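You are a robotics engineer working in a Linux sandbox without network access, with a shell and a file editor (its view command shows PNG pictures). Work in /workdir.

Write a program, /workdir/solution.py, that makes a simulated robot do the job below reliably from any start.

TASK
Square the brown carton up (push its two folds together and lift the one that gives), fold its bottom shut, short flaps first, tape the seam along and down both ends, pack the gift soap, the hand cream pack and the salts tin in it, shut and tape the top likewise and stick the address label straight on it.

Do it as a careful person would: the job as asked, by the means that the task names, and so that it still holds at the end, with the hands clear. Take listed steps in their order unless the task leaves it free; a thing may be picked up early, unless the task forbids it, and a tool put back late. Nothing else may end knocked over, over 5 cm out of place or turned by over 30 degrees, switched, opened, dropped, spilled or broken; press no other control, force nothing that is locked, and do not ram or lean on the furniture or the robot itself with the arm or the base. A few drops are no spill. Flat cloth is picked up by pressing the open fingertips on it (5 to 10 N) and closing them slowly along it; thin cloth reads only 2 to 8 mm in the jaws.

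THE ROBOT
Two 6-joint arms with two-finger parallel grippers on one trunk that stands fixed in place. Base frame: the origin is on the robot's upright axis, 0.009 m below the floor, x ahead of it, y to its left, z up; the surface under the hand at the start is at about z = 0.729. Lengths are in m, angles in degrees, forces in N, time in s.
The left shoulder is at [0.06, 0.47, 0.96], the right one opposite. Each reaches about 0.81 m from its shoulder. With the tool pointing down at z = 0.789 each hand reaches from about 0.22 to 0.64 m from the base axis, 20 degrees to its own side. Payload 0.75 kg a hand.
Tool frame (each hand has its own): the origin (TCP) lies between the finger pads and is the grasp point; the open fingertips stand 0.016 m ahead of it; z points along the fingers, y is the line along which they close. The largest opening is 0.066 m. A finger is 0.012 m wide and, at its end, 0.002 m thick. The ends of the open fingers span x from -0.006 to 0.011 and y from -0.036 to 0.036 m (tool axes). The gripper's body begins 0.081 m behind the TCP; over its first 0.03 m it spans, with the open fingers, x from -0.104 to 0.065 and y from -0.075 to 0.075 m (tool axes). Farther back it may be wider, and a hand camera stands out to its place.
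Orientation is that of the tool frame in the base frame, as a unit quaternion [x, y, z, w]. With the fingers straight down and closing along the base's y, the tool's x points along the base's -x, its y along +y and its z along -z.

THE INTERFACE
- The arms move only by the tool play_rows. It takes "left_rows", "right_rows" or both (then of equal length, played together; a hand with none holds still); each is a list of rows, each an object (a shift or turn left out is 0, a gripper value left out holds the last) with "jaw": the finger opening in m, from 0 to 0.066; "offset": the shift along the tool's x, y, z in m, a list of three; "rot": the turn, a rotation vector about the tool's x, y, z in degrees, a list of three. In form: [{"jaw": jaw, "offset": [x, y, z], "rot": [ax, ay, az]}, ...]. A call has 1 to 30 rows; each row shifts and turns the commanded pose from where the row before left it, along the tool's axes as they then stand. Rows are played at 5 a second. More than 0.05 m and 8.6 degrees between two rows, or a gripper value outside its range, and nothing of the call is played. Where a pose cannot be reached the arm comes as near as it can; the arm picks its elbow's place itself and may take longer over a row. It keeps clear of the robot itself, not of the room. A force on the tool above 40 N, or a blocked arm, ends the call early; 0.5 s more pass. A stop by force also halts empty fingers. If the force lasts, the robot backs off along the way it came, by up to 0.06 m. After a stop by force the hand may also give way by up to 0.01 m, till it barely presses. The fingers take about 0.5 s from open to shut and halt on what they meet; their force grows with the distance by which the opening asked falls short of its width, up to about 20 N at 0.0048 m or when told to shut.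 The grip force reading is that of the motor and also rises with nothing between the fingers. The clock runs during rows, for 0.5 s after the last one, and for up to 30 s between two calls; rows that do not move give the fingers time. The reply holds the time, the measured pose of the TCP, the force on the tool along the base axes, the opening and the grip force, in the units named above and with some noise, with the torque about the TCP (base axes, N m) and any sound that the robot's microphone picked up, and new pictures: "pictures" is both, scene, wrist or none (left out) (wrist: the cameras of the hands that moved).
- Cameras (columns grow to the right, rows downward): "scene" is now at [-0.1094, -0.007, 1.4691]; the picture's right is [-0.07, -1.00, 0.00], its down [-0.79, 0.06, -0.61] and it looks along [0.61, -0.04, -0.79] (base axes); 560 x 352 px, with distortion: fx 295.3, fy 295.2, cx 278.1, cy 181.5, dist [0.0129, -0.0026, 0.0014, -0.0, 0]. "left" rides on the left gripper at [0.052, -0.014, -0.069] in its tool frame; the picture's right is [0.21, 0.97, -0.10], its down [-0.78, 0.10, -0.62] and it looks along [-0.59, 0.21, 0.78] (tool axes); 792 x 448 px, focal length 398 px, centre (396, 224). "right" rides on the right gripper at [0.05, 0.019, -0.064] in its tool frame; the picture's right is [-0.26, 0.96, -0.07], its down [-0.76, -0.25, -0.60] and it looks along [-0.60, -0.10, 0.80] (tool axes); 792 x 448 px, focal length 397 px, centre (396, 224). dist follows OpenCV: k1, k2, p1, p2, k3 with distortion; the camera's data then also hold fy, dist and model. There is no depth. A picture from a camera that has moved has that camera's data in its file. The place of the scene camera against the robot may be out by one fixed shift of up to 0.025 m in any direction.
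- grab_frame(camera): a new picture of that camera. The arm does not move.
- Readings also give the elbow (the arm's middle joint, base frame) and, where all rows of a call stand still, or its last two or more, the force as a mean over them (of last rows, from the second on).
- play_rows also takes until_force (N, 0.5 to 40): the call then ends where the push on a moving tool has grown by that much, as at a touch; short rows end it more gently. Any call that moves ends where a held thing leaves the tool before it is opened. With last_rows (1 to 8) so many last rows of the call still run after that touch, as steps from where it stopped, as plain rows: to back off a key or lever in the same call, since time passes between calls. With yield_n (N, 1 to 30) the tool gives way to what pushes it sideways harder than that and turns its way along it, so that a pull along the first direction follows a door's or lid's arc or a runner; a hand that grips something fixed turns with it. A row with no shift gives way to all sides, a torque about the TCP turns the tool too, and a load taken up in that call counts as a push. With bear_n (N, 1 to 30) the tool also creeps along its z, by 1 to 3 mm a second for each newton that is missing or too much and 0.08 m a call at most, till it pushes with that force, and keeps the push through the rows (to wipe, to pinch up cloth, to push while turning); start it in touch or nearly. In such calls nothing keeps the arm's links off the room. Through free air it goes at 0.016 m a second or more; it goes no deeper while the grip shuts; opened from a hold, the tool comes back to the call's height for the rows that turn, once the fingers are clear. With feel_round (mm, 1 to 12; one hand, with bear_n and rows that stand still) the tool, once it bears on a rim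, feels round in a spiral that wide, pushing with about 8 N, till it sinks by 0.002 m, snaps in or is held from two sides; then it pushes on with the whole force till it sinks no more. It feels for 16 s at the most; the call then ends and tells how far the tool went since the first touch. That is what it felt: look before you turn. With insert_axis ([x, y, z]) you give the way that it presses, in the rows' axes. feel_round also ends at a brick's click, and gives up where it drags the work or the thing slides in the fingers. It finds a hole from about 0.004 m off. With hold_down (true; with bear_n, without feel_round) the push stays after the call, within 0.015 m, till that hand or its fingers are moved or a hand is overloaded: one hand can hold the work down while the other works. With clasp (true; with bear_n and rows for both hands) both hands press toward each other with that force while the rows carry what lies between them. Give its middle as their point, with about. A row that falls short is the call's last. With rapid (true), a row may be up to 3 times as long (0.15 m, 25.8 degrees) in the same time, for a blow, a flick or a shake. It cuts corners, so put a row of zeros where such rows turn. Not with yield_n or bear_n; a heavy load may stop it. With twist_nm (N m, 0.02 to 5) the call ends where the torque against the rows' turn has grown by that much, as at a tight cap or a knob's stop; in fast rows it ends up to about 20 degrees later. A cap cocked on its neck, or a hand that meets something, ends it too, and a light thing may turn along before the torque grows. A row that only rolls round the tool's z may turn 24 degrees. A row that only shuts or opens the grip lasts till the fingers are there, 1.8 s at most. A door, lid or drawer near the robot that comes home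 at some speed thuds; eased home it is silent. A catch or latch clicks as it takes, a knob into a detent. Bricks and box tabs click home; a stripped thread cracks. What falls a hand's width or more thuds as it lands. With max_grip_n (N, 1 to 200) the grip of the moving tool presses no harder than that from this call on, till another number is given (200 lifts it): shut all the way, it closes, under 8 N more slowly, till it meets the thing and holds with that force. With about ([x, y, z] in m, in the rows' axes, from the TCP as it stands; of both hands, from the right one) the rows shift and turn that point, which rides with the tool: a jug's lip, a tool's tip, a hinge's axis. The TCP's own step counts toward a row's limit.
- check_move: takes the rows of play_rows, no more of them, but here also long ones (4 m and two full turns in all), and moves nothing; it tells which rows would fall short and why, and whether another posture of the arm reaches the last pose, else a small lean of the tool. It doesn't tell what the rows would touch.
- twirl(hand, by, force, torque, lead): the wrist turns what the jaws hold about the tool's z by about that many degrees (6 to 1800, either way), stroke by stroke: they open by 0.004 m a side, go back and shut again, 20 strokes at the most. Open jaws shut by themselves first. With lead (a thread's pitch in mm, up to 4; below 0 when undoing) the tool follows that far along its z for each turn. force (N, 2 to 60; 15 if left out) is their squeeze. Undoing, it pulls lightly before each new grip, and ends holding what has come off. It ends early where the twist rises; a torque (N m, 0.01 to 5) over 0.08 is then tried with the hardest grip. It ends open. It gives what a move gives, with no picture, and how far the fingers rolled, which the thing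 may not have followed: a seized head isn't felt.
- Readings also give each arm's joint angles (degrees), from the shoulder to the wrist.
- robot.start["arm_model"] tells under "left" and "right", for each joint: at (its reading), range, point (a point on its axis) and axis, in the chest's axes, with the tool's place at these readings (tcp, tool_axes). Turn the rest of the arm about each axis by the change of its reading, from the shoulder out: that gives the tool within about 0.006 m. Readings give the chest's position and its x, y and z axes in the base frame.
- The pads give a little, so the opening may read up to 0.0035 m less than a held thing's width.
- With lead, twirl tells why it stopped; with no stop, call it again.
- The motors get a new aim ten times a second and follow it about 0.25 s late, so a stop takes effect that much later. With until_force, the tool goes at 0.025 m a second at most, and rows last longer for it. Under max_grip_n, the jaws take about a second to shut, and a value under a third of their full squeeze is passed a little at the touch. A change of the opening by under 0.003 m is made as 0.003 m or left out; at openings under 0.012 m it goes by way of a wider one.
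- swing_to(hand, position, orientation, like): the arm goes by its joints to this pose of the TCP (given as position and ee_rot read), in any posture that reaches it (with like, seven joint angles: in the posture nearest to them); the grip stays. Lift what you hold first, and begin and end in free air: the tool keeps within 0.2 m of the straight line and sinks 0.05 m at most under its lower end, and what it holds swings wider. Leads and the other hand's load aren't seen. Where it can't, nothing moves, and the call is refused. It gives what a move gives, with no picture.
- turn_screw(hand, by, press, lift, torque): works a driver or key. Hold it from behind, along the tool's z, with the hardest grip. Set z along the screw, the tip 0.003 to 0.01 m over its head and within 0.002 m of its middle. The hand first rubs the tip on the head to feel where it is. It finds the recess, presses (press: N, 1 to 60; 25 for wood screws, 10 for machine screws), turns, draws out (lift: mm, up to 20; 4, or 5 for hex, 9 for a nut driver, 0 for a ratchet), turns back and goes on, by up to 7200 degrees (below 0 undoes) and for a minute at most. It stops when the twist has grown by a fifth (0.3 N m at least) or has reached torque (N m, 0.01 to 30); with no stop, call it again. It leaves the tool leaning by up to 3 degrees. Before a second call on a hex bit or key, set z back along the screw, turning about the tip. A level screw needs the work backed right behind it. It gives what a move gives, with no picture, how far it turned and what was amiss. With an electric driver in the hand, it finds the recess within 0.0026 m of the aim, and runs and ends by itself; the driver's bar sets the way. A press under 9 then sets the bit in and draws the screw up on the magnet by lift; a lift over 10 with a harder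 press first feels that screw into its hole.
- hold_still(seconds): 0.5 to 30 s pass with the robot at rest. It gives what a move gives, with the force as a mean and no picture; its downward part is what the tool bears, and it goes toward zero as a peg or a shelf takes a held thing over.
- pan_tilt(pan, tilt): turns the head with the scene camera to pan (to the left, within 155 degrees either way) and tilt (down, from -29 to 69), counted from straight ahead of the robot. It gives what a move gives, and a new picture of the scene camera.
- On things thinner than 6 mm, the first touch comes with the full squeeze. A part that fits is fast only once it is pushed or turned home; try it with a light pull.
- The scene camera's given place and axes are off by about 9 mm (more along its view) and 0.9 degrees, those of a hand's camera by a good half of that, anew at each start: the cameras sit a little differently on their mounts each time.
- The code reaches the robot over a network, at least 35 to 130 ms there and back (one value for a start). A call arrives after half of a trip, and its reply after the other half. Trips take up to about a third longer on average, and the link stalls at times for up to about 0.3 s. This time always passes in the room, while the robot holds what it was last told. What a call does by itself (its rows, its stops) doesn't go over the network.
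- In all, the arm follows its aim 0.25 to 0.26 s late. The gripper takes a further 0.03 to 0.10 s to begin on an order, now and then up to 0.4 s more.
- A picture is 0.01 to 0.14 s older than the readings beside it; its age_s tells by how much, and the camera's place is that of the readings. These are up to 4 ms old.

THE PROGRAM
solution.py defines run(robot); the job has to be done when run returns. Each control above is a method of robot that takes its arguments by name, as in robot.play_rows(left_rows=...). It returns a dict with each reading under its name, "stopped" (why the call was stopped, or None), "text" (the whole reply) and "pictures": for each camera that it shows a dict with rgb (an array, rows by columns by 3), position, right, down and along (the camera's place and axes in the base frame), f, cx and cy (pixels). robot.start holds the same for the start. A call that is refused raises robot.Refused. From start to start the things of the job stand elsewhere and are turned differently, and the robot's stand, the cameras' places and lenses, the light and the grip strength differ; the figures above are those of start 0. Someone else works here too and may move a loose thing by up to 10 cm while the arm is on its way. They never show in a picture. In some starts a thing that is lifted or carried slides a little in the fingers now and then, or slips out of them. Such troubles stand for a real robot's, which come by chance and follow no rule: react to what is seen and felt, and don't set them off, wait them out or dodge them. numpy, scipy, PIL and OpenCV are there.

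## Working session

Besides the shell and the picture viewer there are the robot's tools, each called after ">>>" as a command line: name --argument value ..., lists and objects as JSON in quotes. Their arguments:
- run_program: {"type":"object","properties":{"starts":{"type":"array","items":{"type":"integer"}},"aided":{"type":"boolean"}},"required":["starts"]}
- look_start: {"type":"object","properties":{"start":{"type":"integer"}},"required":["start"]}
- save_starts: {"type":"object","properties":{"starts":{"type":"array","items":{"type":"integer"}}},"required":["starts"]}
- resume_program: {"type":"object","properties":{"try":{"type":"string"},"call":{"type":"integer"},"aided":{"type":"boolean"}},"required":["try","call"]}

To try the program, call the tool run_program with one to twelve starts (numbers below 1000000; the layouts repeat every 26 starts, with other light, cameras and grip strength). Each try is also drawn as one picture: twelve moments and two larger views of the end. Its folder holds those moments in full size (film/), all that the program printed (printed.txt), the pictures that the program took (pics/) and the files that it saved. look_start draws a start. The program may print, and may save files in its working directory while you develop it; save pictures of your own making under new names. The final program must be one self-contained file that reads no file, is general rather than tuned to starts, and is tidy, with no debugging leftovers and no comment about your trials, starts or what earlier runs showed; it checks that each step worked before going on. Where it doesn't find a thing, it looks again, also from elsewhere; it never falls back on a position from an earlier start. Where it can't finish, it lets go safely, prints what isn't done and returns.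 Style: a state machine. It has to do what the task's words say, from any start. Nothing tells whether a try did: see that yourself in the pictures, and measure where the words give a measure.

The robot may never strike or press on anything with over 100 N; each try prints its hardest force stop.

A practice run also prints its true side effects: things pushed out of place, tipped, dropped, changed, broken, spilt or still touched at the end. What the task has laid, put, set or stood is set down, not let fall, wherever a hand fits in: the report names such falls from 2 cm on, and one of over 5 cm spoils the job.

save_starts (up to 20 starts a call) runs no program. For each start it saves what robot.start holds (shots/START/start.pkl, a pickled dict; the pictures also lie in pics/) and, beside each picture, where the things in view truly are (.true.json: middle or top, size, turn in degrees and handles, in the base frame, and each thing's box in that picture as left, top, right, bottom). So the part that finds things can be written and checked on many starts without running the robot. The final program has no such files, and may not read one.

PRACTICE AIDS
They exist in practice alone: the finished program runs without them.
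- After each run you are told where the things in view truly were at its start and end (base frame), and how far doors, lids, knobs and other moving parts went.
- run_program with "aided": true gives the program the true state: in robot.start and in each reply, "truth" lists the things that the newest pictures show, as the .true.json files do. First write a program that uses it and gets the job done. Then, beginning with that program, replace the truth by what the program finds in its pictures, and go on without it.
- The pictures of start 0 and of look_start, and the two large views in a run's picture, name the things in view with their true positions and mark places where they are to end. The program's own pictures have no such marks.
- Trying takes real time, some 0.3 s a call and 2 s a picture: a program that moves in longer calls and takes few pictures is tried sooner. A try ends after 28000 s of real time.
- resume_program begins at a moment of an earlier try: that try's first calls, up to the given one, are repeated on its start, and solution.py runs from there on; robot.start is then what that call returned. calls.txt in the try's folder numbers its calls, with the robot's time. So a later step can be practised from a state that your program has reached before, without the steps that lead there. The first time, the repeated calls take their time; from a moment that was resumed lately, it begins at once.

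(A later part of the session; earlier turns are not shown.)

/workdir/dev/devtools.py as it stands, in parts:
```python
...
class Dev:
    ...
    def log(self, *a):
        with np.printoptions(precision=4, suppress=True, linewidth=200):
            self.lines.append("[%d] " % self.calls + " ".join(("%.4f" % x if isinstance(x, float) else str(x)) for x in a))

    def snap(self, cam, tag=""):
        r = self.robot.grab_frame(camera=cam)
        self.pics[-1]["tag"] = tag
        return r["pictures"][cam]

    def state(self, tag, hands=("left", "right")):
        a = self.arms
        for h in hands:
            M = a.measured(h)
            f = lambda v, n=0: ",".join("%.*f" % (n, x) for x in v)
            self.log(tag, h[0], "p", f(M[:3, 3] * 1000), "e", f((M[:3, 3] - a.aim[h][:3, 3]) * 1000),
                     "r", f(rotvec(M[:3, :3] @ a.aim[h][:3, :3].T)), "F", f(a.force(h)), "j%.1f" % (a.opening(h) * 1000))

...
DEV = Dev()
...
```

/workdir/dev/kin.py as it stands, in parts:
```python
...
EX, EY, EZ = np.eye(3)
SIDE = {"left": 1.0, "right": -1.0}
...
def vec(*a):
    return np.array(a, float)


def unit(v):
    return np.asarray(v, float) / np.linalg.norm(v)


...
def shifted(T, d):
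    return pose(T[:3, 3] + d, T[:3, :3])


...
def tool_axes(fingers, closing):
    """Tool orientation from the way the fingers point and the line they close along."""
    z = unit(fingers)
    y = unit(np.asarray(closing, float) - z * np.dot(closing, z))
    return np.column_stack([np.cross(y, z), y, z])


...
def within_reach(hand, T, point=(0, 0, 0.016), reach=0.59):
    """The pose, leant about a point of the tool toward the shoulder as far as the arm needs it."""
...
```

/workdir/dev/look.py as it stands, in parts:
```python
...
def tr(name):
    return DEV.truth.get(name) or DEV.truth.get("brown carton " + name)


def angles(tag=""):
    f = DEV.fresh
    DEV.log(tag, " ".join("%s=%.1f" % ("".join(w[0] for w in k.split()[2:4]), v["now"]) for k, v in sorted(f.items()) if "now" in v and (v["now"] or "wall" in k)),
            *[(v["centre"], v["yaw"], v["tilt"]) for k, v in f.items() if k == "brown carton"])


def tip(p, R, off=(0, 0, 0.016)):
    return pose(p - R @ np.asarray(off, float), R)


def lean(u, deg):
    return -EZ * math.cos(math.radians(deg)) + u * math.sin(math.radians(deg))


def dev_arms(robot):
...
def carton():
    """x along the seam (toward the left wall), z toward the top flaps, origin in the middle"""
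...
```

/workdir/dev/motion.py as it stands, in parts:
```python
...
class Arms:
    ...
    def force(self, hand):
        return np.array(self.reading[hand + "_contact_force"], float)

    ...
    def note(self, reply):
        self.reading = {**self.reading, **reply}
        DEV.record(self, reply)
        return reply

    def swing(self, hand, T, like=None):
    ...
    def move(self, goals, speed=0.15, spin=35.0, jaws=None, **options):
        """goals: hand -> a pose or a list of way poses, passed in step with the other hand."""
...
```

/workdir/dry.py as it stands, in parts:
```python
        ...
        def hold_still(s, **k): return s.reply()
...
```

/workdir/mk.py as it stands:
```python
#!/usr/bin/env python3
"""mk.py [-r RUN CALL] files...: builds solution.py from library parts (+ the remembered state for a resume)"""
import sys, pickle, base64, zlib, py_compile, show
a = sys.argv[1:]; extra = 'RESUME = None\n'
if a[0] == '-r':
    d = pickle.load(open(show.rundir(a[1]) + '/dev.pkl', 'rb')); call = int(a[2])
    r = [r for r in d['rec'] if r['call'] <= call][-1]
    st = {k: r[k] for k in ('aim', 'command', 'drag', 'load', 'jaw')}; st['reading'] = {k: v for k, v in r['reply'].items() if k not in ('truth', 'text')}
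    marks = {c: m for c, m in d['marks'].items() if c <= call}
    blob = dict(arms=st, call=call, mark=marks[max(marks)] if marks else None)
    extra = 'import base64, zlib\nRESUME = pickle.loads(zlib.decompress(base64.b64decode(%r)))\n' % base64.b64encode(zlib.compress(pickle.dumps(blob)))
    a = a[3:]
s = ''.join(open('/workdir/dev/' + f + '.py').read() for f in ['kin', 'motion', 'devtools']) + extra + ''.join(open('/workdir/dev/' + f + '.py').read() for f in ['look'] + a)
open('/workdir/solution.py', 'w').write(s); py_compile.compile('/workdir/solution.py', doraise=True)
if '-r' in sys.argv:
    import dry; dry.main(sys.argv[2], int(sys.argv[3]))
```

>>> resume_program --try "runs/026_start19" --call 73 --aided true

```text
start 19: the program ran to its end; ended at 151 s after 17 calls; force stops 0; side effects: parcel back bottom is still touched; parcel left bottom is still touched; parcel front bottom is still touched; picture: runs/028_start19/film.png
truly, at the start (base frame, m): brown carton middle [0.35, 0.069, 0.729], turned -87.0 degrees; gift soap middle [0.319, 0.418, 0.749], turned 69.0 degrees; brown carton inside top [0.306, 0.066, 0.806], turned -87.0 degrees; hand cream pack middle [0.413, 0.371, 0.75], turned 53.0 degrees; salts tin middle [0.483, 0.356, 0.754], turned -176.0 degrees; address label middle [0.461, -0.417, 0.811], turned -81.0 degrees; brown carton back wall middle [0.359, -0.081, 0.738], turned to 178.0 degrees (shut 90.0, open 0.0); order tray middle [0.399, 0.384, 0.733], turned -110.0 degrees; brown carton left wall middle [0.348, 0.104, 0.736], turned to 2.0 degrees (shut 90.0, open 0.0); brown carton back bottom flap middle [0.27, -0.086, 0.738], turned to 0.0 degrees (shut 90.0, open 0.0); brown carton back top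 flap middle [0.448, -0.075, 0.738], turned to 0.0 degrees (shut 90.0, open 0.0); brown carton front bottom flap middle [0.261, 0.064, 0.729], turned to 0.0 degrees (shut 90.0, open 0.0); brown carton front top flap middle [0.439, 0.074, 0.729], turned to 0.0 degrees (shut 90.0, open 0.0); brown carton left bottom flap middle [0.263, 0.099, 0.736], turned to 0.0 degrees (shut 90.0, open 0.0); brown carton left top flap middle [0.433, 0.109, 0.736], turned to 0.0 degrees (shut 90.0, open 0.0); red tape gun middle [0.431, -0.274, 0.764], turned 9.0 degrees
truly, at the end (base frame, m): brown carton middle [0.401, 0.055, 0.908], turned -155.0 degrees; gift soap middle [0.321, 0.418, 0.749], turned 69.0 degrees; brown carton inside top [0.434, -0.013, 0.955], turned -155.0 degrees; hand cream pack middle [0.416, 0.371, 0.75], turned 54.0 degrees; salts tin middle [0.485, 0.356, 0.754], turned -176.0 degrees; address label middle [0.461, -0.417, 0.811], turned -81.0 degrees; brown carton right bottom flap middle [0.272, -0.058, 0.999], turned to -0.3 degrees (shut 90.0, open 0.0); brown carton left bottom flap middle [0.475, 0.033, 0.993], turned to 0.9 degrees (shut 90.0, open 0.0); brown carton right wall middle [0.271, -0.061, 0.914], turned to 42.1 degrees (shut 90.0, open 0.0); brown carton back bottom flap middle [0.346, -0.084, 1.003], turned to -1.2 degrees (shut 90.0, open 0.0); brown carton left wall middle [0.474, 0.03, 0.908], turned to 42.2 degrees (shut 90.0, open 0.0); brown carton back wall middle [0.344, -0.087, 0.914], turned to 137.9 degrees (shut 90.0, open 0.0); brown carton front bottom flap middle [0.402, 0.058, 0.997], turned to -0.4 degrees (shut 90.0, open 0.0); brown carton right top flap middle [0.27, -0.064, 0.829], turned to 0.0 degrees (shut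 90.0, open 0.0); brown carton left top flap middle [0.473, 0.026, 0.823], turned to -0.3 degrees (shut 90.0, open 0.0); brown carton back top flap middle [0.343, -0.091, 0.825], turned to -1.4 degrees (shut 90.0, open 0.0)
truly, parts that move: brown carton back wall turns from 90 (shut) to 0 (open) degrees: 178 at the start, 100.7 to 178 on the way, 137.9 at the end; brown carton left wall turns from 90 (shut) to 0 (open) degrees: 2 at the start, 2 to 79.3 on the way, 42.2 at the end; brown carton back bottom flap turns from 90 (shut) to 0 (open) degrees: 0 at the start, -1.2 to 0.7 on the way, -1.2 at the end; brown carton back top flap turns from 90 (shut) to 0 (open) degrees: 0 at the start, -1.6 to 0 on the way, -1.4 at the end; brown carton front bottom flap turns from 90 (shut) to 0 (open) degrees: 0 at the start, -0.5 to 0.3 on the way, -0.4 at the end; brown carton front top flap turns from 90 (shut) to 0 (open) degrees: 0 at the start, 0 to 1.7 on the way, 1.4 at the end; brown carton left bottom flap turns from 90 (shut) to 0 (open) degrees: 0 at the start, -0.1 to 4 on the way, 0.9 at the end; brown carton left top flap turns from 90 (shut) to 0 (open) degrees: 0 at the start, -0.3 to 0 on the way, -0.3 at the end
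```

```bash
cd /workdir && ./lg && ./show.py l 2 3 5 -c 2 -s 0.7
```

```text
[74] left bottom flap [ 0.468 -0.073  0.901] [-0.7915  0.6112  0.    ]
[74] right bottom flap [0.269 0.029 0.901] [ 0.7915 -0.6112  0.    ]
[75] [ 0.7173 -0.5539  0.4226] [array([  73.7597,    4.5305,   98.5234,  -17.1677,   57.4923, -137.1265])] [array([  67.9791,   22.8015,   94.3151,  -18.4187,   42.4507, -138.2837])]
[75] [-0.7219  0.5582  0.4091] [array([30.8158, 42.0362, 40.1927, 26.0116, 90.1329, 73.8176])] [array([38.6601, 53.3453, 39.3717, 24.3925, 92.2603, 76.4546])]
[80]  bb=0.5 bw=100.7 fb=0.3 ft=0.7 lb=-0.1 lt=-0.1 lw=79.3 rb=0.1 rw=79.3 ([0.414, 0.038, 0.854], 153.0, 90)
[81] (0.02, 0.04) bb=-1.0 bt=-0.6 bw=129.4 fb=-0.5 ft=0.7 lb=4.0 lt=-0.1 lw=50.6 rb=4.7 rw=50.6 ([0.407, 0.028, 0.854], -179.0, 90)
[82] (0.04, 0.005) bb=-0.8 bt=-0.6 bw=143.0 fb=-0.5 ft=0.4 lb=1.8 lt=-0.1 lw=37.0 rb=1.5 rw=37.0 ([0.404, 0.048, 0.854], -156.0, 90)
[83] (0.04, 0.09) bb=-0.8 bt=-0.6 bw=141.8 fb=-0.5 lb=1.5 lt=-0.1 lw=38.2 rb=1.4 rw=38.2 ([0.402, 0.055, 0.928], -153.0, 92)
[84] (0.035, -0.01) bb=-1.2 bt=-1.3 bw=137.2 fb=-0.4 lb=0.9 lt=-0.3 lw=42.8 rb=-0.3 rw=42.8 ([0.401, 0.059, 0.854], -153.0, 90)
[85] (0.035, -0.02) bb=-1.2 bt=-1.6 bw=138.2 fb=-0.4 lb=0.9 lt=-0.3 lw=41.8 rb=-0.3 rw=41.8 ([0.401, 0.057, 0.854], -152.0, 90)
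[85] down l p 291,7,910 e -0,-4,15 r -2,-1,-1 F -2,1,15 j20.0
[85] down r p 452,-56,920 e 6,-0,25 r 2,-2,-0 F 12,5,23 j19.2
[89] free bb=-1.2 bt=-1.4 bw=137.9 fb=-0.4 ft=1.4 lb=0.9 lt=-0.3 lw=42.2 rb=-0.3 rw=42.1 ([0.401, 0.055, 0.908], -155.0, 88)
```

View /workdir/tmp/a.png

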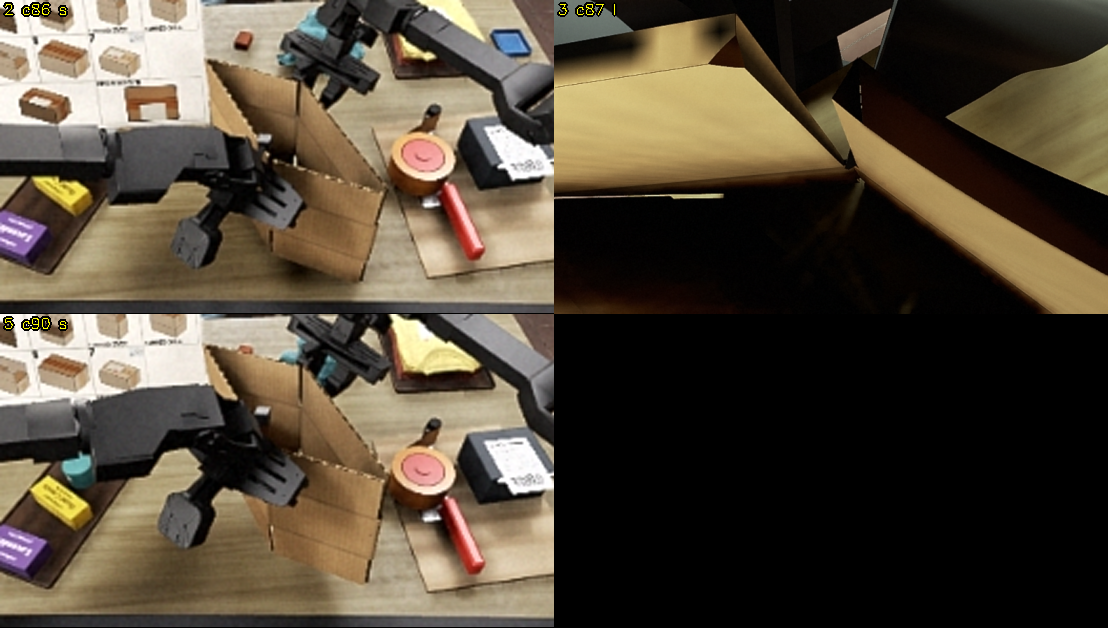

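```bash
cd /workdir
cat > dev/x.py << 'EOF'


def experiment(robot):
    A = dev_arms(robot)
    DEV.snap("scene")
    K = carton()
    H = {}
    for h, n in (("right", "left bottom flap"), ("left", "right bottom flap")):
        p = np.array(tr(n)["pivot"]); i = unit((K[:3, 3] - p) * [1, 1, 0])
        H[h] = p, i
    DEV.marks = {DEV.calls: (K, H)}
    def at(h, r, z, ln=28):
        p, i = H[h]
        off = (0, SIDE[h] * 0.033, 0.016)
        return within_reach(h, tip(p + r * i + z * EZ, tool_axes(lean(i, ln), -SIDE[h] * i), off), off)
    A.move({"right": shifted(A.aim["right"], 0.105 * EZ)})
    A.move({"right": shifted(A.aim["right"], vec(0.05, -0.12, 0))}, jaws={"right": 0.066})
    for h in SIDE:
        A.swing(h, at(h, -0.03, 0.10))
    A.move({h: at(h, -0.02, 0.058) for h in SIDE}); angles()
    for pts in (((-0.003, 0.058),), ((0.005, 0.056),), ((0.015, 0.052),), ((0.03, 0.04),), ((0.04, 0.02), (0.04, 0.004)), ((0.035, -0.01),), ((0.035, -0.02),)):
        A.move({h: [at(h, *q) for q in pts] for h in SIDE}, speed=0.04); angles(str(pts[-1]))
    DEV.state("down"); DEV.snap("scene"); DEV.snap("left"); DEV.snap("scene")
    A.move({h: [at(h, 0.035, 0.01), at(h, -0.01, 0.06)] for h in SIDE}, speed=0.05); angles("free"); DEV.snap("scene")
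EOF
./mk.py -r 26 73 x
```

```text
dry: 0 jumps
```

>>> resume_program --try "runs/026_start19" --call 73 --aided true

```text
start 19: the program ran to its end; ended at 150 s after 18 calls; force stops 0; side effects: none; picture: runs/029_start19/film.png
truly, at the start (base frame, m): brown carton middle [0.35, 0.069, 0.729], turned -87.0 degrees; gift soap middle [0.319, 0.418, 0.749], turned 69.0 degrees; brown carton inside top [0.306, 0.066, 0.806], turned -87.0 degrees; hand cream pack middle [0.413, 0.371, 0.75], turned 53.0 degrees; salts tin middle [0.483, 0.356, 0.754], turned -176.0 degrees; address label middle [0.461, -0.417, 0.811], turned -81.0 degrees; brown carton back wall middle [0.359, -0.081, 0.738], turned to 178.0 degrees (shut 90.0, open 0.0); order tray middle [0.399, 0.384, 0.733], turned -110.0 degrees; brown carton left wall middle [0.348, 0.104, 0.736], turned to 2.0 degrees (shut 90.0, open 0.0); brown carton back bottom flap middle [0.27, -0.086, 0.738], turned to 0.0 degrees (shut 90.0, open 0.0); brown carton back top flap middle [0.448, -0.075, 0.738], turned to 0.0 degrees (shut 90.0, open 0.0); brown carton front bottom flap middle [0.261, 0.064, 0.729], turned to 0.0 degrees (shut 90.0, open 0.0); brown carton front top flap middle [0.439, 0.074, 0.729], turned to 0.0 degrees (shut 90.0, open 0.0); brown carton left bottom flap middle [0.263, 0.099, 0.736], turned to 0.0 degrees (shut 90.0, open 0.0); brown carton left top flap middle [0.433, 0.109, 0.736], turned to 0.0 degrees (shut 90.0, open 0.0); red tape gun middle [0.431, -0.274, 0.764], turned 9.0 degrees
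truly, at the end (base frame, m): brown carton middle [0.381, 0.057, 0.854], turned 154.0 degrees; gift soap middle [0.321, 0.418, 0.749], turned 69.0 degrees; brown carton inside top [0.348, -0.012, 0.898], turned 154.0 degrees; hand cream pack middle [0.416, 0.371, 0.75], turned 54.0 degrees; address label middle [0.461, -0.417, 0.811], turned -81.0 degrees; brown carton left bottom flap middle [0.441, -0.057, 0.939], turned to 7.1 degrees (shut 90.0, open 0.0); brown carton right bottom flap middle [0.272, 0.024, 0.923], turned to 54.7 degrees (shut 90.0, open 0.0); brown carton back bottom flap middle [0.308, -0.079, 0.943], turned to -1.5 degrees (shut 90.0, open 0.0); brown carton front bottom flap middle [0.382, 0.058, 0.943], turned to -1.1 degrees (shut 90.0, open 0.0); brown carton left wall middle [0.445, -0.059, 0.854], turned to 87.2 degrees (shut 90.0, open 0.0); brown carton right wall middle [0.244, 0.039, 0.854], turned to 87.2 degrees (shut 90.0, open 0.0); brown carton back wall middle [0.308, -0.078, 0.854], turned to 92.8 degrees (shut 90.0, open 0.0); brown carton left top flap middle [0.445, -0.059, 0.769], turned to -0.1 degrees (shut 90.0, open 0.0); brown carton right top flap middle [0.244, 0.039, 0.769], turned to -0.0 degrees (shut 90.0, open 0.0); brown carton back top flap middle [0.308, -0.078, 0.765], turned to -0.8 degrees (shut 90.0, open 0.0); brown carton front top flap middle [0.381, 0.056, 0.765], turned to 1.5 degrees (shut 90.0, open 0.0)
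truly, parts that move: brown carton back wall turns from 90 (shut) to 0 (open) degrees: 178 at the start, 92.2 to 178 on the way, 92.8 at the end; brown carton left wall turns from 90 (shut) to 0 (open) degrees: 2 at the start, 2 to 87.8 on the way, 87.2 at the end; brown carton back bottom flap turns from 90 (shut) to 0 (open) degrees: 0 at the start, -2.2 to 0.7 on the way, -1.5 at the end; brown carton back top flap turns from 90 (shut) to 0 (open) degrees: 0 at the start, -1.4 to 1.2 on the way, -0.8 at the end; brown carton front bottom flap turns from 90 (shut) to 0 (open) degrees: 0 at the start, -1.1 to 0.3 on the way, -1.1 at the end; brown carton front top flap turns from 90 (shut) to 0 (open) degrees: 0 at the start, 0 to 2 on the way, 1.5 at the end; brown carton left bottom flap turns from 90 (shut) to 0 (open) degrees: 0 at the start, -0.1 to 14.2 on the way, 7.1 at the end; brown carton left top flap turns from 90 (shut) to 0 (open) degrees: 0 at the start, -0.1 to 0 on the way, -0.1 at the end
```

```bash
cd /workdir && ./lg && ./show.py l 2 3 5 -c 2 -s 0.7
```

```text
[79]  bb=0.5 bw=100.7 fb=0.3 ft=0.7 lb=-0.1 lt=-0.1 lw=79.3 rb=0.1 rw=79.3 ([0.414, 0.038, 0.854], 153.0, 90)
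[80] (-0.003, 0.058) bb=0.5 bw=100.7 fb=0.3 ft=0.7 lt=-0.1 lw=79.3 rb=0.1 rw=79.3 ([0.414, 0.038, 0.854], 153.0, 90)
[81] (0.005, 0.056) bb=0.5 bw=100.7 fb=0.3 ft=0.6 lb=3.7 lt=-0.1 lw=79.4 rb=6.1 rw=79.3 ([0.413, 0.037, 0.854], 153.0, 90)
[82] (0.015, 0.052) bb=0.4 bw=100.4 fb=0.3 ft=0.5 lb=7.5 lt=-0.1 lw=79.6 rb=11.6 rw=79.6 ([0.413, 0.037, 0.854], 154.0, 90)
[83] (0.03, 0.04) bb=-2.2 bt=1.2 bw=99.9 fb=0.1 lb=14.2 lt=-0.1 lw=80.1 rb=26.3 rw=80.1 ([0.412, 0.035, 0.854], 154.0, 90)
[84] (0.04, 0.004) bb=-1.9 bt=0.7 bw=93.1 fb=-1.1 lb=12.4 lt=-0.1 lw=86.9 rb=74.4 rw=86.9 ([0.391, 0.048, 0.854], 155.0, 90)
[85] (0.035, -0.01) bb=-1.5 bt=-0.7 bw=92.2 fb=-1.1 lb=7.1 lt=-0.1 lw=87.8 rb=94.3 rw=87.8 ([0.387, 0.053, 0.854], 155.0, 90)
[86] (0.035, -0.02) bb=-1.5 bt=-0.9 bw=92.2 fb=-1.1 lb=7.1 lt=-0.1 lw=87.8 rb=106.1 rw=87.8 ([0.387, 0.053, 0.854], 155.0, 90)
[86] down l p 318,1,917 e -2,-2,7 r -1,-0,-0 F -0,-2,7 j65.3
[86] down r p 433,-58,933 e 16,-10,22 r 1,-2,-2 F -10,-14,14 j65.3
[90] free bb=-1.5 bt=-0.8 bw=92.8 fb=-1.1 ft=1.5 lb=7.1 lt=-0.1 lw=87.2 rb=54.7 rw=87.2 ([0.381, 0.057, 0.854], 154.0, 90)
```

View /workdir/tmp/a.png

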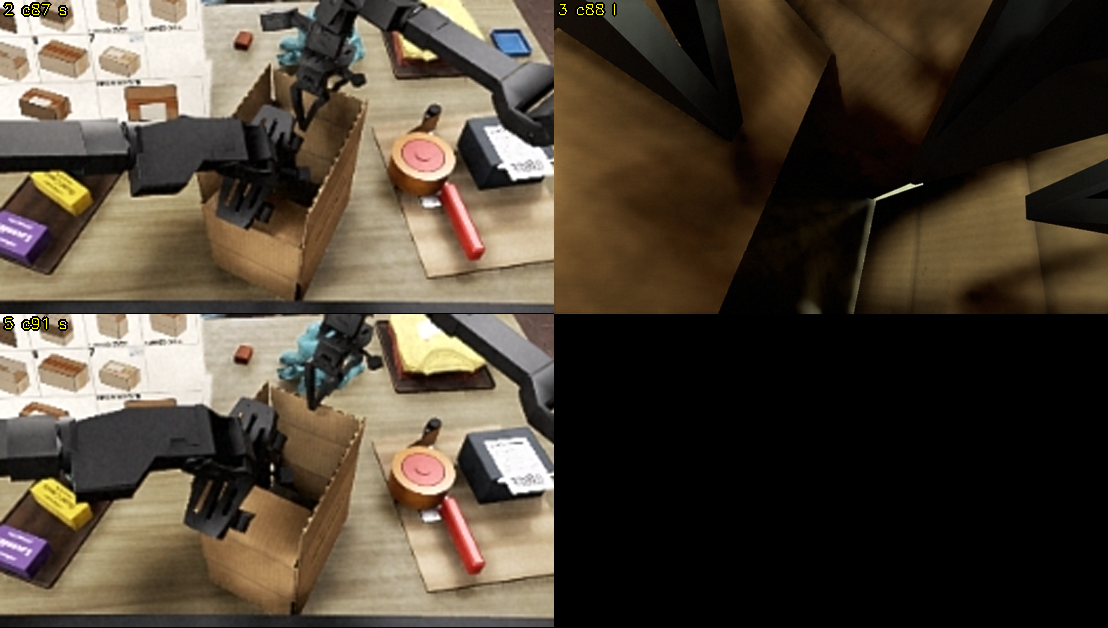

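```bash
cd /workdir
cat > dev/x.py << 'EOF'


def experiment(robot):
    A = dev_arms(robot)
    DEV.snap("scene")
    K = carton(); h = "left"
    p = np.array(tr("right bottom flap")["pivot"]); i = unit((K[:3, 3] - p) * [1, 1, 0])
    def at(r, z, ln=28):
        off = (0, SIDE[h] * 0.033, 0.016)
        return within_reach(h, tip(p + r * i + z * EZ, tool_axes(lean(i, ln), -SIDE[h] * i), off), off)
    rb = lambda tag: DEV.log(tag, tr("right bottom flap")["now"], A.force(h), tr("brown carton")["centre"])
    T = A.aim[h]
    for wait in (10, 30):
        A.move({h: T}, speed=0.05); A.note(robot.hold_still(seconds=wait)); rb("held %d" % wait)
        A.move({h: [at(0.035, 0.01), at(0.02, 0.04)]}, speed=0.05); rb("free")
    A.move({"right": shifted(A.aim["right"], -0.05 * i)})
    def at(r, z, ln=25):
        return tip(p + r * i + z * EZ, tool_axes(lean(i, ln), -SIDE[h] * i))
    A.move({h: at(0.022, 0.04)}, jaws={h: 0}, speed=0.03)
    for z in (0.0, -0.015, -0.03):
        A.move({h: at(0.022, z)}, speed=0.03); rb("z%.3f" % z); DEV.state("", [h])
    A.move({h: at(0.022, 0.03)}, speed=0.05); rb("free")
    for wait in (10, 30):
        A.move({h: at(0.022, -0.03)}, speed=0.05); A.note(robot.hold_still(seconds=wait)); rb("held %d" % wait)
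        A.move({h: at(0.022, 0.03)}, speed=0.05); rb("free")
    A.note(robot.hold_still(seconds=20)); rb("later")
    DEV.snap("scene")
EOF
./mk.py -r 29 86 x
```

```text
dry: 0 jumps
```

>>> resume_program --try "runs/029_start19" --call 86 --aided true

```text
start 19: the program ran to its end; ended at 273 s after 21 calls; force stops 0; side effects: parcel right is still touched; parcel left is still touched; parcel left bottom is still touched; parcel back bottom is still touched; picture: runs/030_start19/film.png
truly, at the start (base frame, m): brown carton middle [0.35, 0.069, 0.729], turned -87.0 degrees; gift soap middle [0.319, 0.418, 0.749], turned 69.0 degrees; brown carton inside top [0.306, 0.066, 0.806], turned -87.0 degrees; hand cream pack middle [0.413, 0.371, 0.75], turned 53.0 degrees; salts tin middle [0.483, 0.356, 0.754], turned -176.0 degrees; address label middle [0.461, -0.417, 0.811], turned -81.0 degrees; brown carton back wall middle [0.359, -0.081, 0.738], turned to 178.0 degrees (shut 90.0, open 0.0); order tray middle [0.399, 0.384, 0.733], turned -110.0 degrees; brown carton left wall middle [0.348, 0.104, 0.736], turned to 2.0 degrees (shut 90.0, open 0.0); brown carton back bottom flap middle [0.27, -0.086, 0.738], turned to 0.0 degrees (shut 90.0, open 0.0); brown carton back top flap middle [0.448, -0.075, 0.738], turned to 0.0 degrees (shut 90.0, open 0.0); brown carton front bottom flap middle [0.261, 0.064, 0.729], turned to 0.0 degrees (shut 90.0, open 0.0); brown carton front top flap middle [0.439, 0.074, 0.729], turned to 0.0 degrees (shut 90.0, open 0.0); brown carton left bottom flap middle [0.263, 0.099, 0.736], turned to 0.0 degrees (shut 90.0, open 0.0); brown carton left top flap middle [0.433, 0.109, 0.736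], turned to 0.0 degrees (shut 90.0, open 0.0); red tape gun middle [0.431, -0.274, 0.764], turned 9.0 degrees
truly, at the end (base frame, m): brown carton middle [0.331, 0.093, 0.858], turned 156.0 degrees; gift soap middle [0.321, 0.418, 0.749], turned 69.0 degrees; brown carton inside top [0.298, 0.023, 0.902], turned 156.0 degrees; hand cream pack middle [0.416, 0.371, 0.75], turned 54.0 degrees; salts tin middle [0.485, 0.356, 0.754], turned -176.0 degrees; address label middle [0.461, -0.417, 0.811], turned -81.0 degrees; brown carton left bottom flap middle [0.395, -0.02, 0.946], turned to 11.6 degrees (shut 90.0, open 0.0); brown carton right bottom flap middle [0.231, 0.055, 0.918], turned to 64.3 degrees (shut 90.0, open 0.0); brown carton left wall middle [0.406, -0.024, 0.863], turned to 92.6 degrees (shut 90.0, open 0.0); brown carton back bottom flap middle [0.271, -0.052, 0.947], turned to -4.4 degrees (shut 90.0, open 0.0); brown carton front bottom flap middle [0.328, 0.095, 0.947], turned to -1.0 degrees (shut 90.0, open 0.0); brown carton back wall middle [0.276, -0.05, 0.858], turned to 87.4 degrees (shut 90.0, open 0.0); brown carton right wall middle [0.201, 0.066, 0.854], turned to 92.6 degrees (shut 90.0, open 0.0); brown carton left top flap middle [0.409, -0.025, 0.778], turned to -0.1 degrees (shut 90.0, open 0.0); brown carton back top flap middle [0.279, -0.052, 0.769], turned to -0.2 degrees (shut 90.0, open 0.0); brown carton front top flap middle [0.334, 0.091, 0.769], turned to 1.4 degrees (shut 90.0, open 0.0)
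truly, parts that move: brown carton back wall turns from 90 (shut) to 0 (open) degrees: 178 at the start, 86.4 to 178 on the way, 87.4 at the end; brown carton left wall turns from 90 (shut) to 0 (open) degrees: 2 at the start, 2 to 93.6 on the way, 92.6 at the end; brown carton back bottom flap turns from 90 (shut) to 0 (open) degrees: 0 at the start, -4.4 to 0.7 on the way, -4.4 at the end; brown carton back top flap turns from 90 (shut) to 0 (open) degrees: 0 at the start, -1.4 to 1.2 on the way, -0.2 at the end; brown carton front bottom flap turns from 90 (shut) to 0 (open) degrees: 0 at the start, -4 to 0.3 on the way, -1 at the end; brown carton front top flap turns from 90 (shut) to 0 (open) degrees: 0 at the start, 0 to 2.1 on the way, 1.4 at the end; brown carton left bottom flap turns from 90 (shut) to 0 (open) degrees: 0 at the start, -0.1 to 14.2 on the way, 11.6 at the end; brown carton left top flap turns from 90 (shut) to 0 (open) degrees: 0 at the start, -0.1 to 0 on the way, -0.1 at the end
```

```bash
cd /workdir && ./lg
```

```text
[89] held 10 106.8000 [-0.6 -0.2  6.8] [0.387, 0.053, 0.854]
[90] free 63.5000 [ 1.3 -1.  -5.9] [0.387, 0.053, 0.854]
[92] held 30 105.0000 [-3.9 10.1  2.7] [0.377, 0.059, 0.854]
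[93] free 64.3000 [ 1.9 -1.8 -7.7] [0.363, 0.069, 0.854]
[96] z0.000 77.2000 [ 3.4 -7.  10. ] [0.334, 0.084, 0.855]
[96]  l p 268,23,927 e 5,-3,11 r -2,-1,-0 F 3,-7,10 j0.0
[97] z-0.015 90.0000 [ 4.8 -6.1  8.6] [0.333, 0.088, 0.856]
[97]  l p 270,23,910 e 7,-3,10 r -2,-1,0 F 5,-6,9 j0.0
[98] z-0.030 96.4000 [ 1.1 -5.9 18.9] [0.333, 0.088, 0.855]
[98]  l p 271,24,902 e 7,-3,16 r -1,-2,-0 F 1,-6,19 j0.0
[99] free 64.4000 [ 0.6 -0.5 -7.1] [0.332, 0.09, 0.857]
[101] held 10 95.1000 [ 2.  -4.4 20.7] [0.331, 0.091, 0.856]
[102] free 64.4000 [ 1.1 -2.1 -7.4] [0.331, 0.092, 0.857]
[104] held 30 94.2000 [ 1.7 -1.8 15.4] [0.331, 0.092, 0.857]
[105] free 64.4000 [ 0.5 -1.8 -7.1] [0.331, 0.093, 0.858]
[106] later 64.3000 [ 0.5 -1.2 -6.7] [0.331, 0.093, 0.858]
```

```bash
cd /workdir
cat > dev/x.py << 'EOF'


def experiment(robot):
    A = dev_arms(robot)
    DEV.snap("scene")
    K = carton(); h = "left"
    p = np.array(tr("right bottom flap")["pivot"]); i = unit((K[:3, 3] - p) * [1, 1, 0])
    def at(r, z, ln=28, f=1):
        off = (0, f * SIDE[h] * 0.033, 0.016)
        return within_reach(h, tip(p + r * i + z * EZ, tool_axes(lean(i, ln), -SIDE[h] * i), off), off)
    rb = lambda tag: DEV.log(tag, tr("right bottom flap")["now"], A.force(h), tr("brown carton")["centre"])
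    A.move({h: [at(0.035, 0.01), at(0.0, 0.05)]}, speed=0.05); rb("free")
    A.move({"right": shifted(A.aim["right"], 0.05 * i)})
    A.move({h: at(0.035, 0.055, 28, -1)}, speed=0.05); rb("over")
    p = np.array(tr("right bottom flap")["pivot"])
    for r, z in ((0.05, 0.02), (0.055, 0.0), (0.05, -0.02), (0.045, -0.035), (0.04, -0.045), (0.033, -0.055)):
        A.move({h: at(r, z, 28, -1)}, speed=0.04); rb("z%.3f" % z); DEV.state("", [h])
    A.note(robot.hold_still(seconds=12)); rb("held"); DEV.snap("scene")
    A.move({h: [at(0.05, -0.02, 28, -1), at(0.04, 0.05, 28, -1)]}, speed=0.05); rb("free")
    A.note(robot.hold_still(seconds=10)); rb("later")
    DEV.snap("scene")
EOF
./mk.py -r 29 86 x
```

```text
^^^^^^^^^^^^^^^^^^
  File "/workdir/solution.py", line 206, in play
    commands = {h: [self.command[h]] + self._commands(h, p, (push or {}).get(h)) for h, p in paths.items()}
                                       ~~~~~~~~~~~~~~^^^^^^^^^^^^^^^^^^^^^^^^^^^
  File "/workdir/solution.py", line 195, in _commands
    before, q = q, nearest_posture(hand, T, q)
                   ~~~~~~~~~~~~~~~^^^^^^^^^^^^
  File "/workdir/solution.py", line 144, in nearest_posture
    raise Trouble(f"the {hand} arm cannot reach {np.round(T[:3, 3], 3)}")
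S.Trouble: the right arm cannot reach [ 0.462 -0.069  0.91 ]

dry: 0 jumps
```

>>> resume_program --try "runs/029_start19" --call 86 --aided true

```text
start 19: the program ran to its end; ended at 149 s after 2 calls; force stops 0; side effects: parcel left is still touched; parcel left bottom is still touched; picture: runs/031_start19/film.png
truly, at the start (base frame, m): brown carton middle [0.35, 0.069, 0.729], turned -87.0 degrees; gift soap middle [0.319, 0.418, 0.749], turned 69.0 degrees; brown carton inside top [0.306, 0.066, 0.806], turned -87.0 degrees; hand cream pack middle [0.413, 0.371, 0.75], turned 53.0 degrees; salts tin middle [0.483, 0.356, 0.754], turned -176.0 degrees; address label middle [0.461, -0.417, 0.811], turned -81.0 degrees; brown carton back wall middle [0.359, -0.081, 0.738], turned to 178.0 degrees (shut 90.0, open 0.0); order tray middle [0.399, 0.384, 0.733], turned -110.0 degrees; brown carton left wall middle [0.348, 0.104, 0.736], turned to 2.0 degrees (shut 90.0, open 0.0); brown carton back bottom flap middle [0.27, -0.086, 0.738], turned to 0.0 degrees (shut 90.0, open 0.0); brown carton back top flap middle [0.448, -0.075, 0.738], turned to 0.0 degrees (shut 90.0, open 0.0); brown carton front bottom flap middle [0.261, 0.064, 0.729], turned to 0.0 degrees (shut 90.0, open 0.0); brown carton front top flap middle [0.439, 0.074, 0.729], turned to 0.0 degrees (shut 90.0, open 0.0); brown carton left bottom flap middle [0.263, 0.099, 0.736], turned to 0.0 degrees (shut 90.0, open 0.0); brown carton left top flap middle [0.433, 0.109, 0.736], turned to 0.0 degrees (shut 90.0, open 0.0); red tape gun middle [0.431, -0.274, 0.764], turned 9.0 degrees
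truly, at the end (base frame, m): brown carton middle [0.387, 0.053, 0.854], turned 155.0 degrees; gift soap middle [0.321, 0.418, 0.749], turned 69.0 degrees; brown carton inside top [0.354, -0.016, 0.898], turned 155.0 degrees; hand cream pack middle [0.416, 0.371, 0.75], turned 54.0 degrees; address label middle [0.461, -0.417, 0.811], turned -81.0 degrees; brown carton left bottom flap middle [0.449, -0.061, 0.938], turned to 7.1 degrees (shut 90.0, open 0.0); brown carton right bottom flap middle [0.278, 0.019, 0.923], turned to 54.1 degrees (shut 90.0, open 0.0); brown carton left wall middle [0.453, -0.063, 0.854], turned to 87.8 degrees (shut 90.0, open 0.0); brown carton front bottom flap middle [0.387, 0.054, 0.943], turned to -1.1 degrees (shut 90.0, open 0.0); brown carton back bottom flap middle [0.316, -0.084, 0.943], turned to -1.5 degrees (shut 90.0, open 0.0); brown carton right wall middle [0.25, 0.033, 0.854], turned to 87.8 degrees (shut 90.0, open 0.0); brown carton back wall middle [0.316, -0.083, 0.854], turned to 92.2 degrees (shut 90.0, open 0.0); brown carton left top flap middle [0.453, -0.063, 0.769], turned to -0.1 degrees (shut 90.0, open 0.0); brown carton front top flap middle [0.386, 0.052, 0.765], turned to 2.2 degrees (shut 90.0, open 0.0); brown carton back top flap middle [0.316, -0.084, 0.765], turned to -1.1 degrees (shut 90.0, open 0.0); brown carton right top flap middle [0.251, 0.033, 0.769], turned to 0.0 degrees (shut 90.0, open 0.0)
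truly, parts that move: brown carton back wall turns from 90 (shut) to 0 (open) degrees: 178 at the start, 92.2 to 178 on the way, 92.2 at the end; brown carton left wall turns from 90 (shut) to 0 (open) degrees: 2 at the start, 2 to 87.8 on the way, 87.8 at the end; brown carton back bottom flap turns from 90 (shut) to 0 (open) degrees: 0 at the start, -1.5 to 0 on the way, -1.5 at the end; brown carton back top flap turns from 90 (shut) to 0 (open) degrees: 0 at the start, -1.1 to 0 on the way, -1.1 at the end; brown carton front bottom flap turns from 90 (shut) to 0 (open) degrees: 0 at the start, -1.1 to 0 on the way, -1.1 at the end; brown carton front top flap turns from 90 (shut) to 0 (open) degrees: 0 at the start, 0 to 2.2 on the way, 2.2 at the end; brown carton left bottom flap turns from 90 (shut) to 0 (open) degrees: 0 at the start, 0 to 7.1 on the way, 7.1 at the end; brown carton left top flap turns from 90 (shut) to 0 (open) degrees: 0 at the start, -0.1 to 0 on the way, -0.1 at the end
   ~~~~~~~~~^^^^^^^^^^^^^^^^^^^^^^^^
  File "solution.py", line 206, in play
    commands = {h: [self.command[h]] + self._commands(h, p, (push or {}).get(h)) for h, p in paths.items()}
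                                       ~~~~~~~~~~~~~~^^^^^^^^^^^^^^^^^^^^^^^^^^^
  File "solution.py", line 195, in _commands
    before, q = q, nearest_posture(hand, T, q)
                   ~~~~~~~~~~~~~~~^^^^^^^^^^^^
  File "solution.py", line 144, in nearest_posture
    raise Trouble(f"the {hand} arm cannot reach {np.round(T[:3, 3], 3)}")
<run_path>.Trouble: the right arm cannot reach [ 0.462 -0.069  0.91 ]
```

```bash
cd /workdir && ./lg
```

```text
[88] free 54.1000 [  5.1 -13.7  -1. ] [0.387, 0.053, 0.854]
[88] Traceback (most recent call last):
  File "solution.py", line 341, in run
    experiment(robot)
    ~~~~~~~~~~^^^^^^^
  File "solution.py", line 460, in experiment
    A.move({"right": shifted(A.aim["right"], 0.05 * i)})
    ~~~~~~^^^^^^^^^^^^^^^^^^^^^^^^^^^^^^^^^^^^^^^^^^^^^^
  File "solution.py", line 252, in move
    return self.play(paths, jaws, **options)
           ~~~~~~~~~^^^^^^^^^^^^^^^^^^^^^^^^
  File "solution.py", line 206, in play
    commands = {h: [self.command[h]] + self._commands(h, p, (push or {}).get(h)) for h, p in paths.items()}
                                       ~~~~~~~~~~~~~~^^^^^^^^^^^^^^^^^^^^^^^^^^^
  File "solution.py", line 195, in _commands
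    before, q = q, nearest_posture(hand, T, q)
                   ~~~~~~~~~~~~~~~^^^^^^^^^^^^
  File "solution.py", line 144, in nearest_posture
    raise Trouble(f"the {hand} arm cannot reach {np.round(T[:3, 3], 3)}")
<run_path>.Trouble: the right arm cannot reach [ 0.462 -0.069  0.91 ]
```

```bash
cd /workdir && sed -i 's/A.move({"right": shifted(A.aim\["right"\], 0.05 \* i)})/A.move({"right": [within_reach("right", shifted(A.aim["right"], d), reach=0.58) for d in (0.015 * i + 0.04 * EZ, 0.02 * i + 0.12 * EZ, 0.14 * EZ - 0.15 * EY)]})/' dev/x.py && ./mk.py -r 29 86 x
```

```text
dry: 0 jumps
```

>>> resume_program --try "runs/029_start19" --call 86 --aided true

```text
start 19: the program ran to its end; ended at 187 s after 15 calls; force stops 0; side effects: none; picture: runs/032_start19/film.png
truly, at the start (base frame, m): brown carton middle [0.35, 0.069, 0.729], turned -87.0 degrees; gift soap middle [0.319, 0.418, 0.749], turned 69.0 degrees; brown carton inside top [0.306, 0.066, 0.806], turned -87.0 degrees; hand cream pack middle [0.413, 0.371, 0.75], turned 53.0 degrees; salts tin middle [0.483, 0.356, 0.754], turned -176.0 degrees; address label middle [0.461, -0.417, 0.811], turned -81.0 degrees; brown carton back wall middle [0.359, -0.081, 0.738], turned to 178.0 degrees (shut 90.0, open 0.0); order tray middle [0.399, 0.384, 0.733], turned -110.0 degrees; brown carton left wall middle [0.348, 0.104, 0.736], turned to 2.0 degrees (shut 90.0, open 0.0); brown carton back bottom flap middle [0.27, -0.086, 0.738], turned to 0.0 degrees (shut 90.0, open 0.0); brown carton back top flap middle [0.448, -0.075, 0.738], turned to 0.0 degrees (shut 90.0, open 0.0); brown carton front bottom flap middle [0.261, 0.064, 0.729], turned to 0.0 degrees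 (shut 90.0, open 0.0); brown carton front top flap middle [0.439, 0.074, 0.729], turned to 0.0 degrees (shut 90.0, open 0.0); brown carton left bottom flap middle [0.263, 0.099, 0.736], turned to 0.0 degrees (shut 90.0, open 0.0); brown carton left top flap middle [0.433, 0.109, 0.736], turned to 0.0 degrees (shut 90.0, open 0.0); red tape gun middle [0.431, -0.274, 0.764], turned 9.0 degrees
truly, at the end (base frame, m): brown carton middle [0.375, 0.059, 0.854], turned 155.0 degrees; gift soap middle [0.321, 0.418, 0.749], turned 69.0 degrees; brown carton inside top [0.342, -0.011, 0.898], turned 155.0 degrees; salts tin middle [0.485, 0.356, 0.754], turned -176.0 degrees; address label middle [0.461, -0.417, 0.811], turned -81.0 degrees; brown carton right bottom flap middle [0.272, 0.021, 0.902], turned to 87.6 degrees (shut 90.0, open 0.0); brown carton right wall middle [0.238, 0.038, 0.854], turned to 87.8 degrees (shut 90.0, open 0.0); brown carton back bottom flap middle [0.304, -0.079, 0.943], turned to -1.4 degrees (shut 90.0, open 0.0); brown carton front bottom flap middle [0.375, 0.059, 0.943], turned to -1.1 degrees (shut 90.0, open 0.0); brown carton back wall middle [0.305, -0.078, 0.854], turned to 92.2 degrees (shut 90.0, open 0.0); brown carton left bottom flap middle [0.437, -0.055, 0.939], turned to 7.0 degrees (shut 90.0, open 0.0); brown carton right top flap middle [0.239, 0.038, 0.769], turned to 0.0 degrees (shut 90.0, open 0.0); brown carton back top flap middle [0.305, -0.078, 0.765], turned to 0.0 degrees (shut 90.0, open 0.0); brown carton front top flap middle [0.375, 0.058, 0.765], turned to 0.5 degrees (shut 90.0, open 0.0); brown carton left wall middle [0.441, -0.057, 0.854], turned to 87.8 degrees (shut 90.0, open 0.0); brown carton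 left top flap middle [0.441, -0.057, 0.769], turned to -0.1 degrees (shut 90.0, open 0.0)
truly, parts that move: brown carton back wall turns from 90 (shut) to 0 (open) degrees: 178 at the start, 92.2 to 178 on the way, 92.2 at the end; brown carton left wall turns from 90 (shut) to 0 (open) degrees: 2 at the start, 2 to 87.8 on the way, 87.8 at the end; brown carton back bottom flap turns from 90 (shut) to 0 (open) degrees: 0 at the start, -1.5 to 0 on the way, -1.4 at the end; brown carton back top flap turns from 90 (shut) to 0 (open) degrees: 0 at the start, -1.1 to 0 on the way, 0 at the end; brown carton front bottom flap turns from 90 (shut) to 0 (open) degrees: 0 at the start, -1.1 to 0 on the way, -1.1 at the end; brown carton front top flap turns from 90 (shut) to 0 (open) degrees: 0 at the start, 0 to 2.2 on the way, 0.5 at the end; brown carton left bottom flap turns from 90 (shut) to 0 (open) degrees: 0 at the start, 0 to 7.1 on the way, 7 at the end; brown carton left top flap turns from 90 (shut) to 0 (open) degrees: 0 at the start, -0.1 to 0 on the way, -0.1 at the end
```

```bash
cd /workdir && ./lg
```

```text
[88] free 54.1000 [  5.  -13.7  -1. ] [0.387, 0.053, 0.854]
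[90] over 54.0000 [  3.3 -14.9  -0.5] [0.384, 0.054, 0.854]
[91] z0.020 64.7000 [-0.1 -0.8  6.7] [0.384, 0.054, 0.854]
[91]  l p 262,26,922 e 2,-1,3 r -1,-0,0 F -0,-1,7 j65.8
[92] z0.000 84.9000 [ 1.4 -1.6  7.1] [0.384, 0.054, 0.854]
[92]  l p 266,24,904 e 2,-2,4 r -1,-0,0 F 1,-2,7 j65.8
[93] z-0.020 104.2000 [ 1.9 -2.7  7.6] [0.382, 0.055, 0.854]
[93]  l p 264,26,885 e 4,-2,5 r -1,-1,0 F 2,-3,8 j66.0
[94] z-0.035 121.0000 [ 1.1 -1.2  7.2] [0.381, 0.055, 0.854]
[94]  l p 258,28,870 e 3,-2,6 r -1,-0,0 F 1,-1,7 j66.0
[95] z-0.045 132.2000 [ 0.9 -2.4  7.3] [0.381, 0.054, 0.854]
[95]  l p 254,29,861 e 3,-2,6 r -1,-0,0 F 1,-2,7 j66.0
[96] z-0.055 143.3000 [ 0.6 -2.7  7.6] [0.381, 0.054, 0.854]
[96]  l p 248,32,851 e 4,-3,6 r -1,-1,0 F 1,-3,8 j66.0
[97] held 144.4000 [ 1.  -2.7  6.8] [0.381, 0.054, 0.854]
[99] free 87.6000 [ 0.9 -0.1 -6.3] [0.375, 0.059, 0.854]
[100] later 87.6000 [ 0.7 -0.3 -6.5] [0.375, 0.059, 0.854]
```

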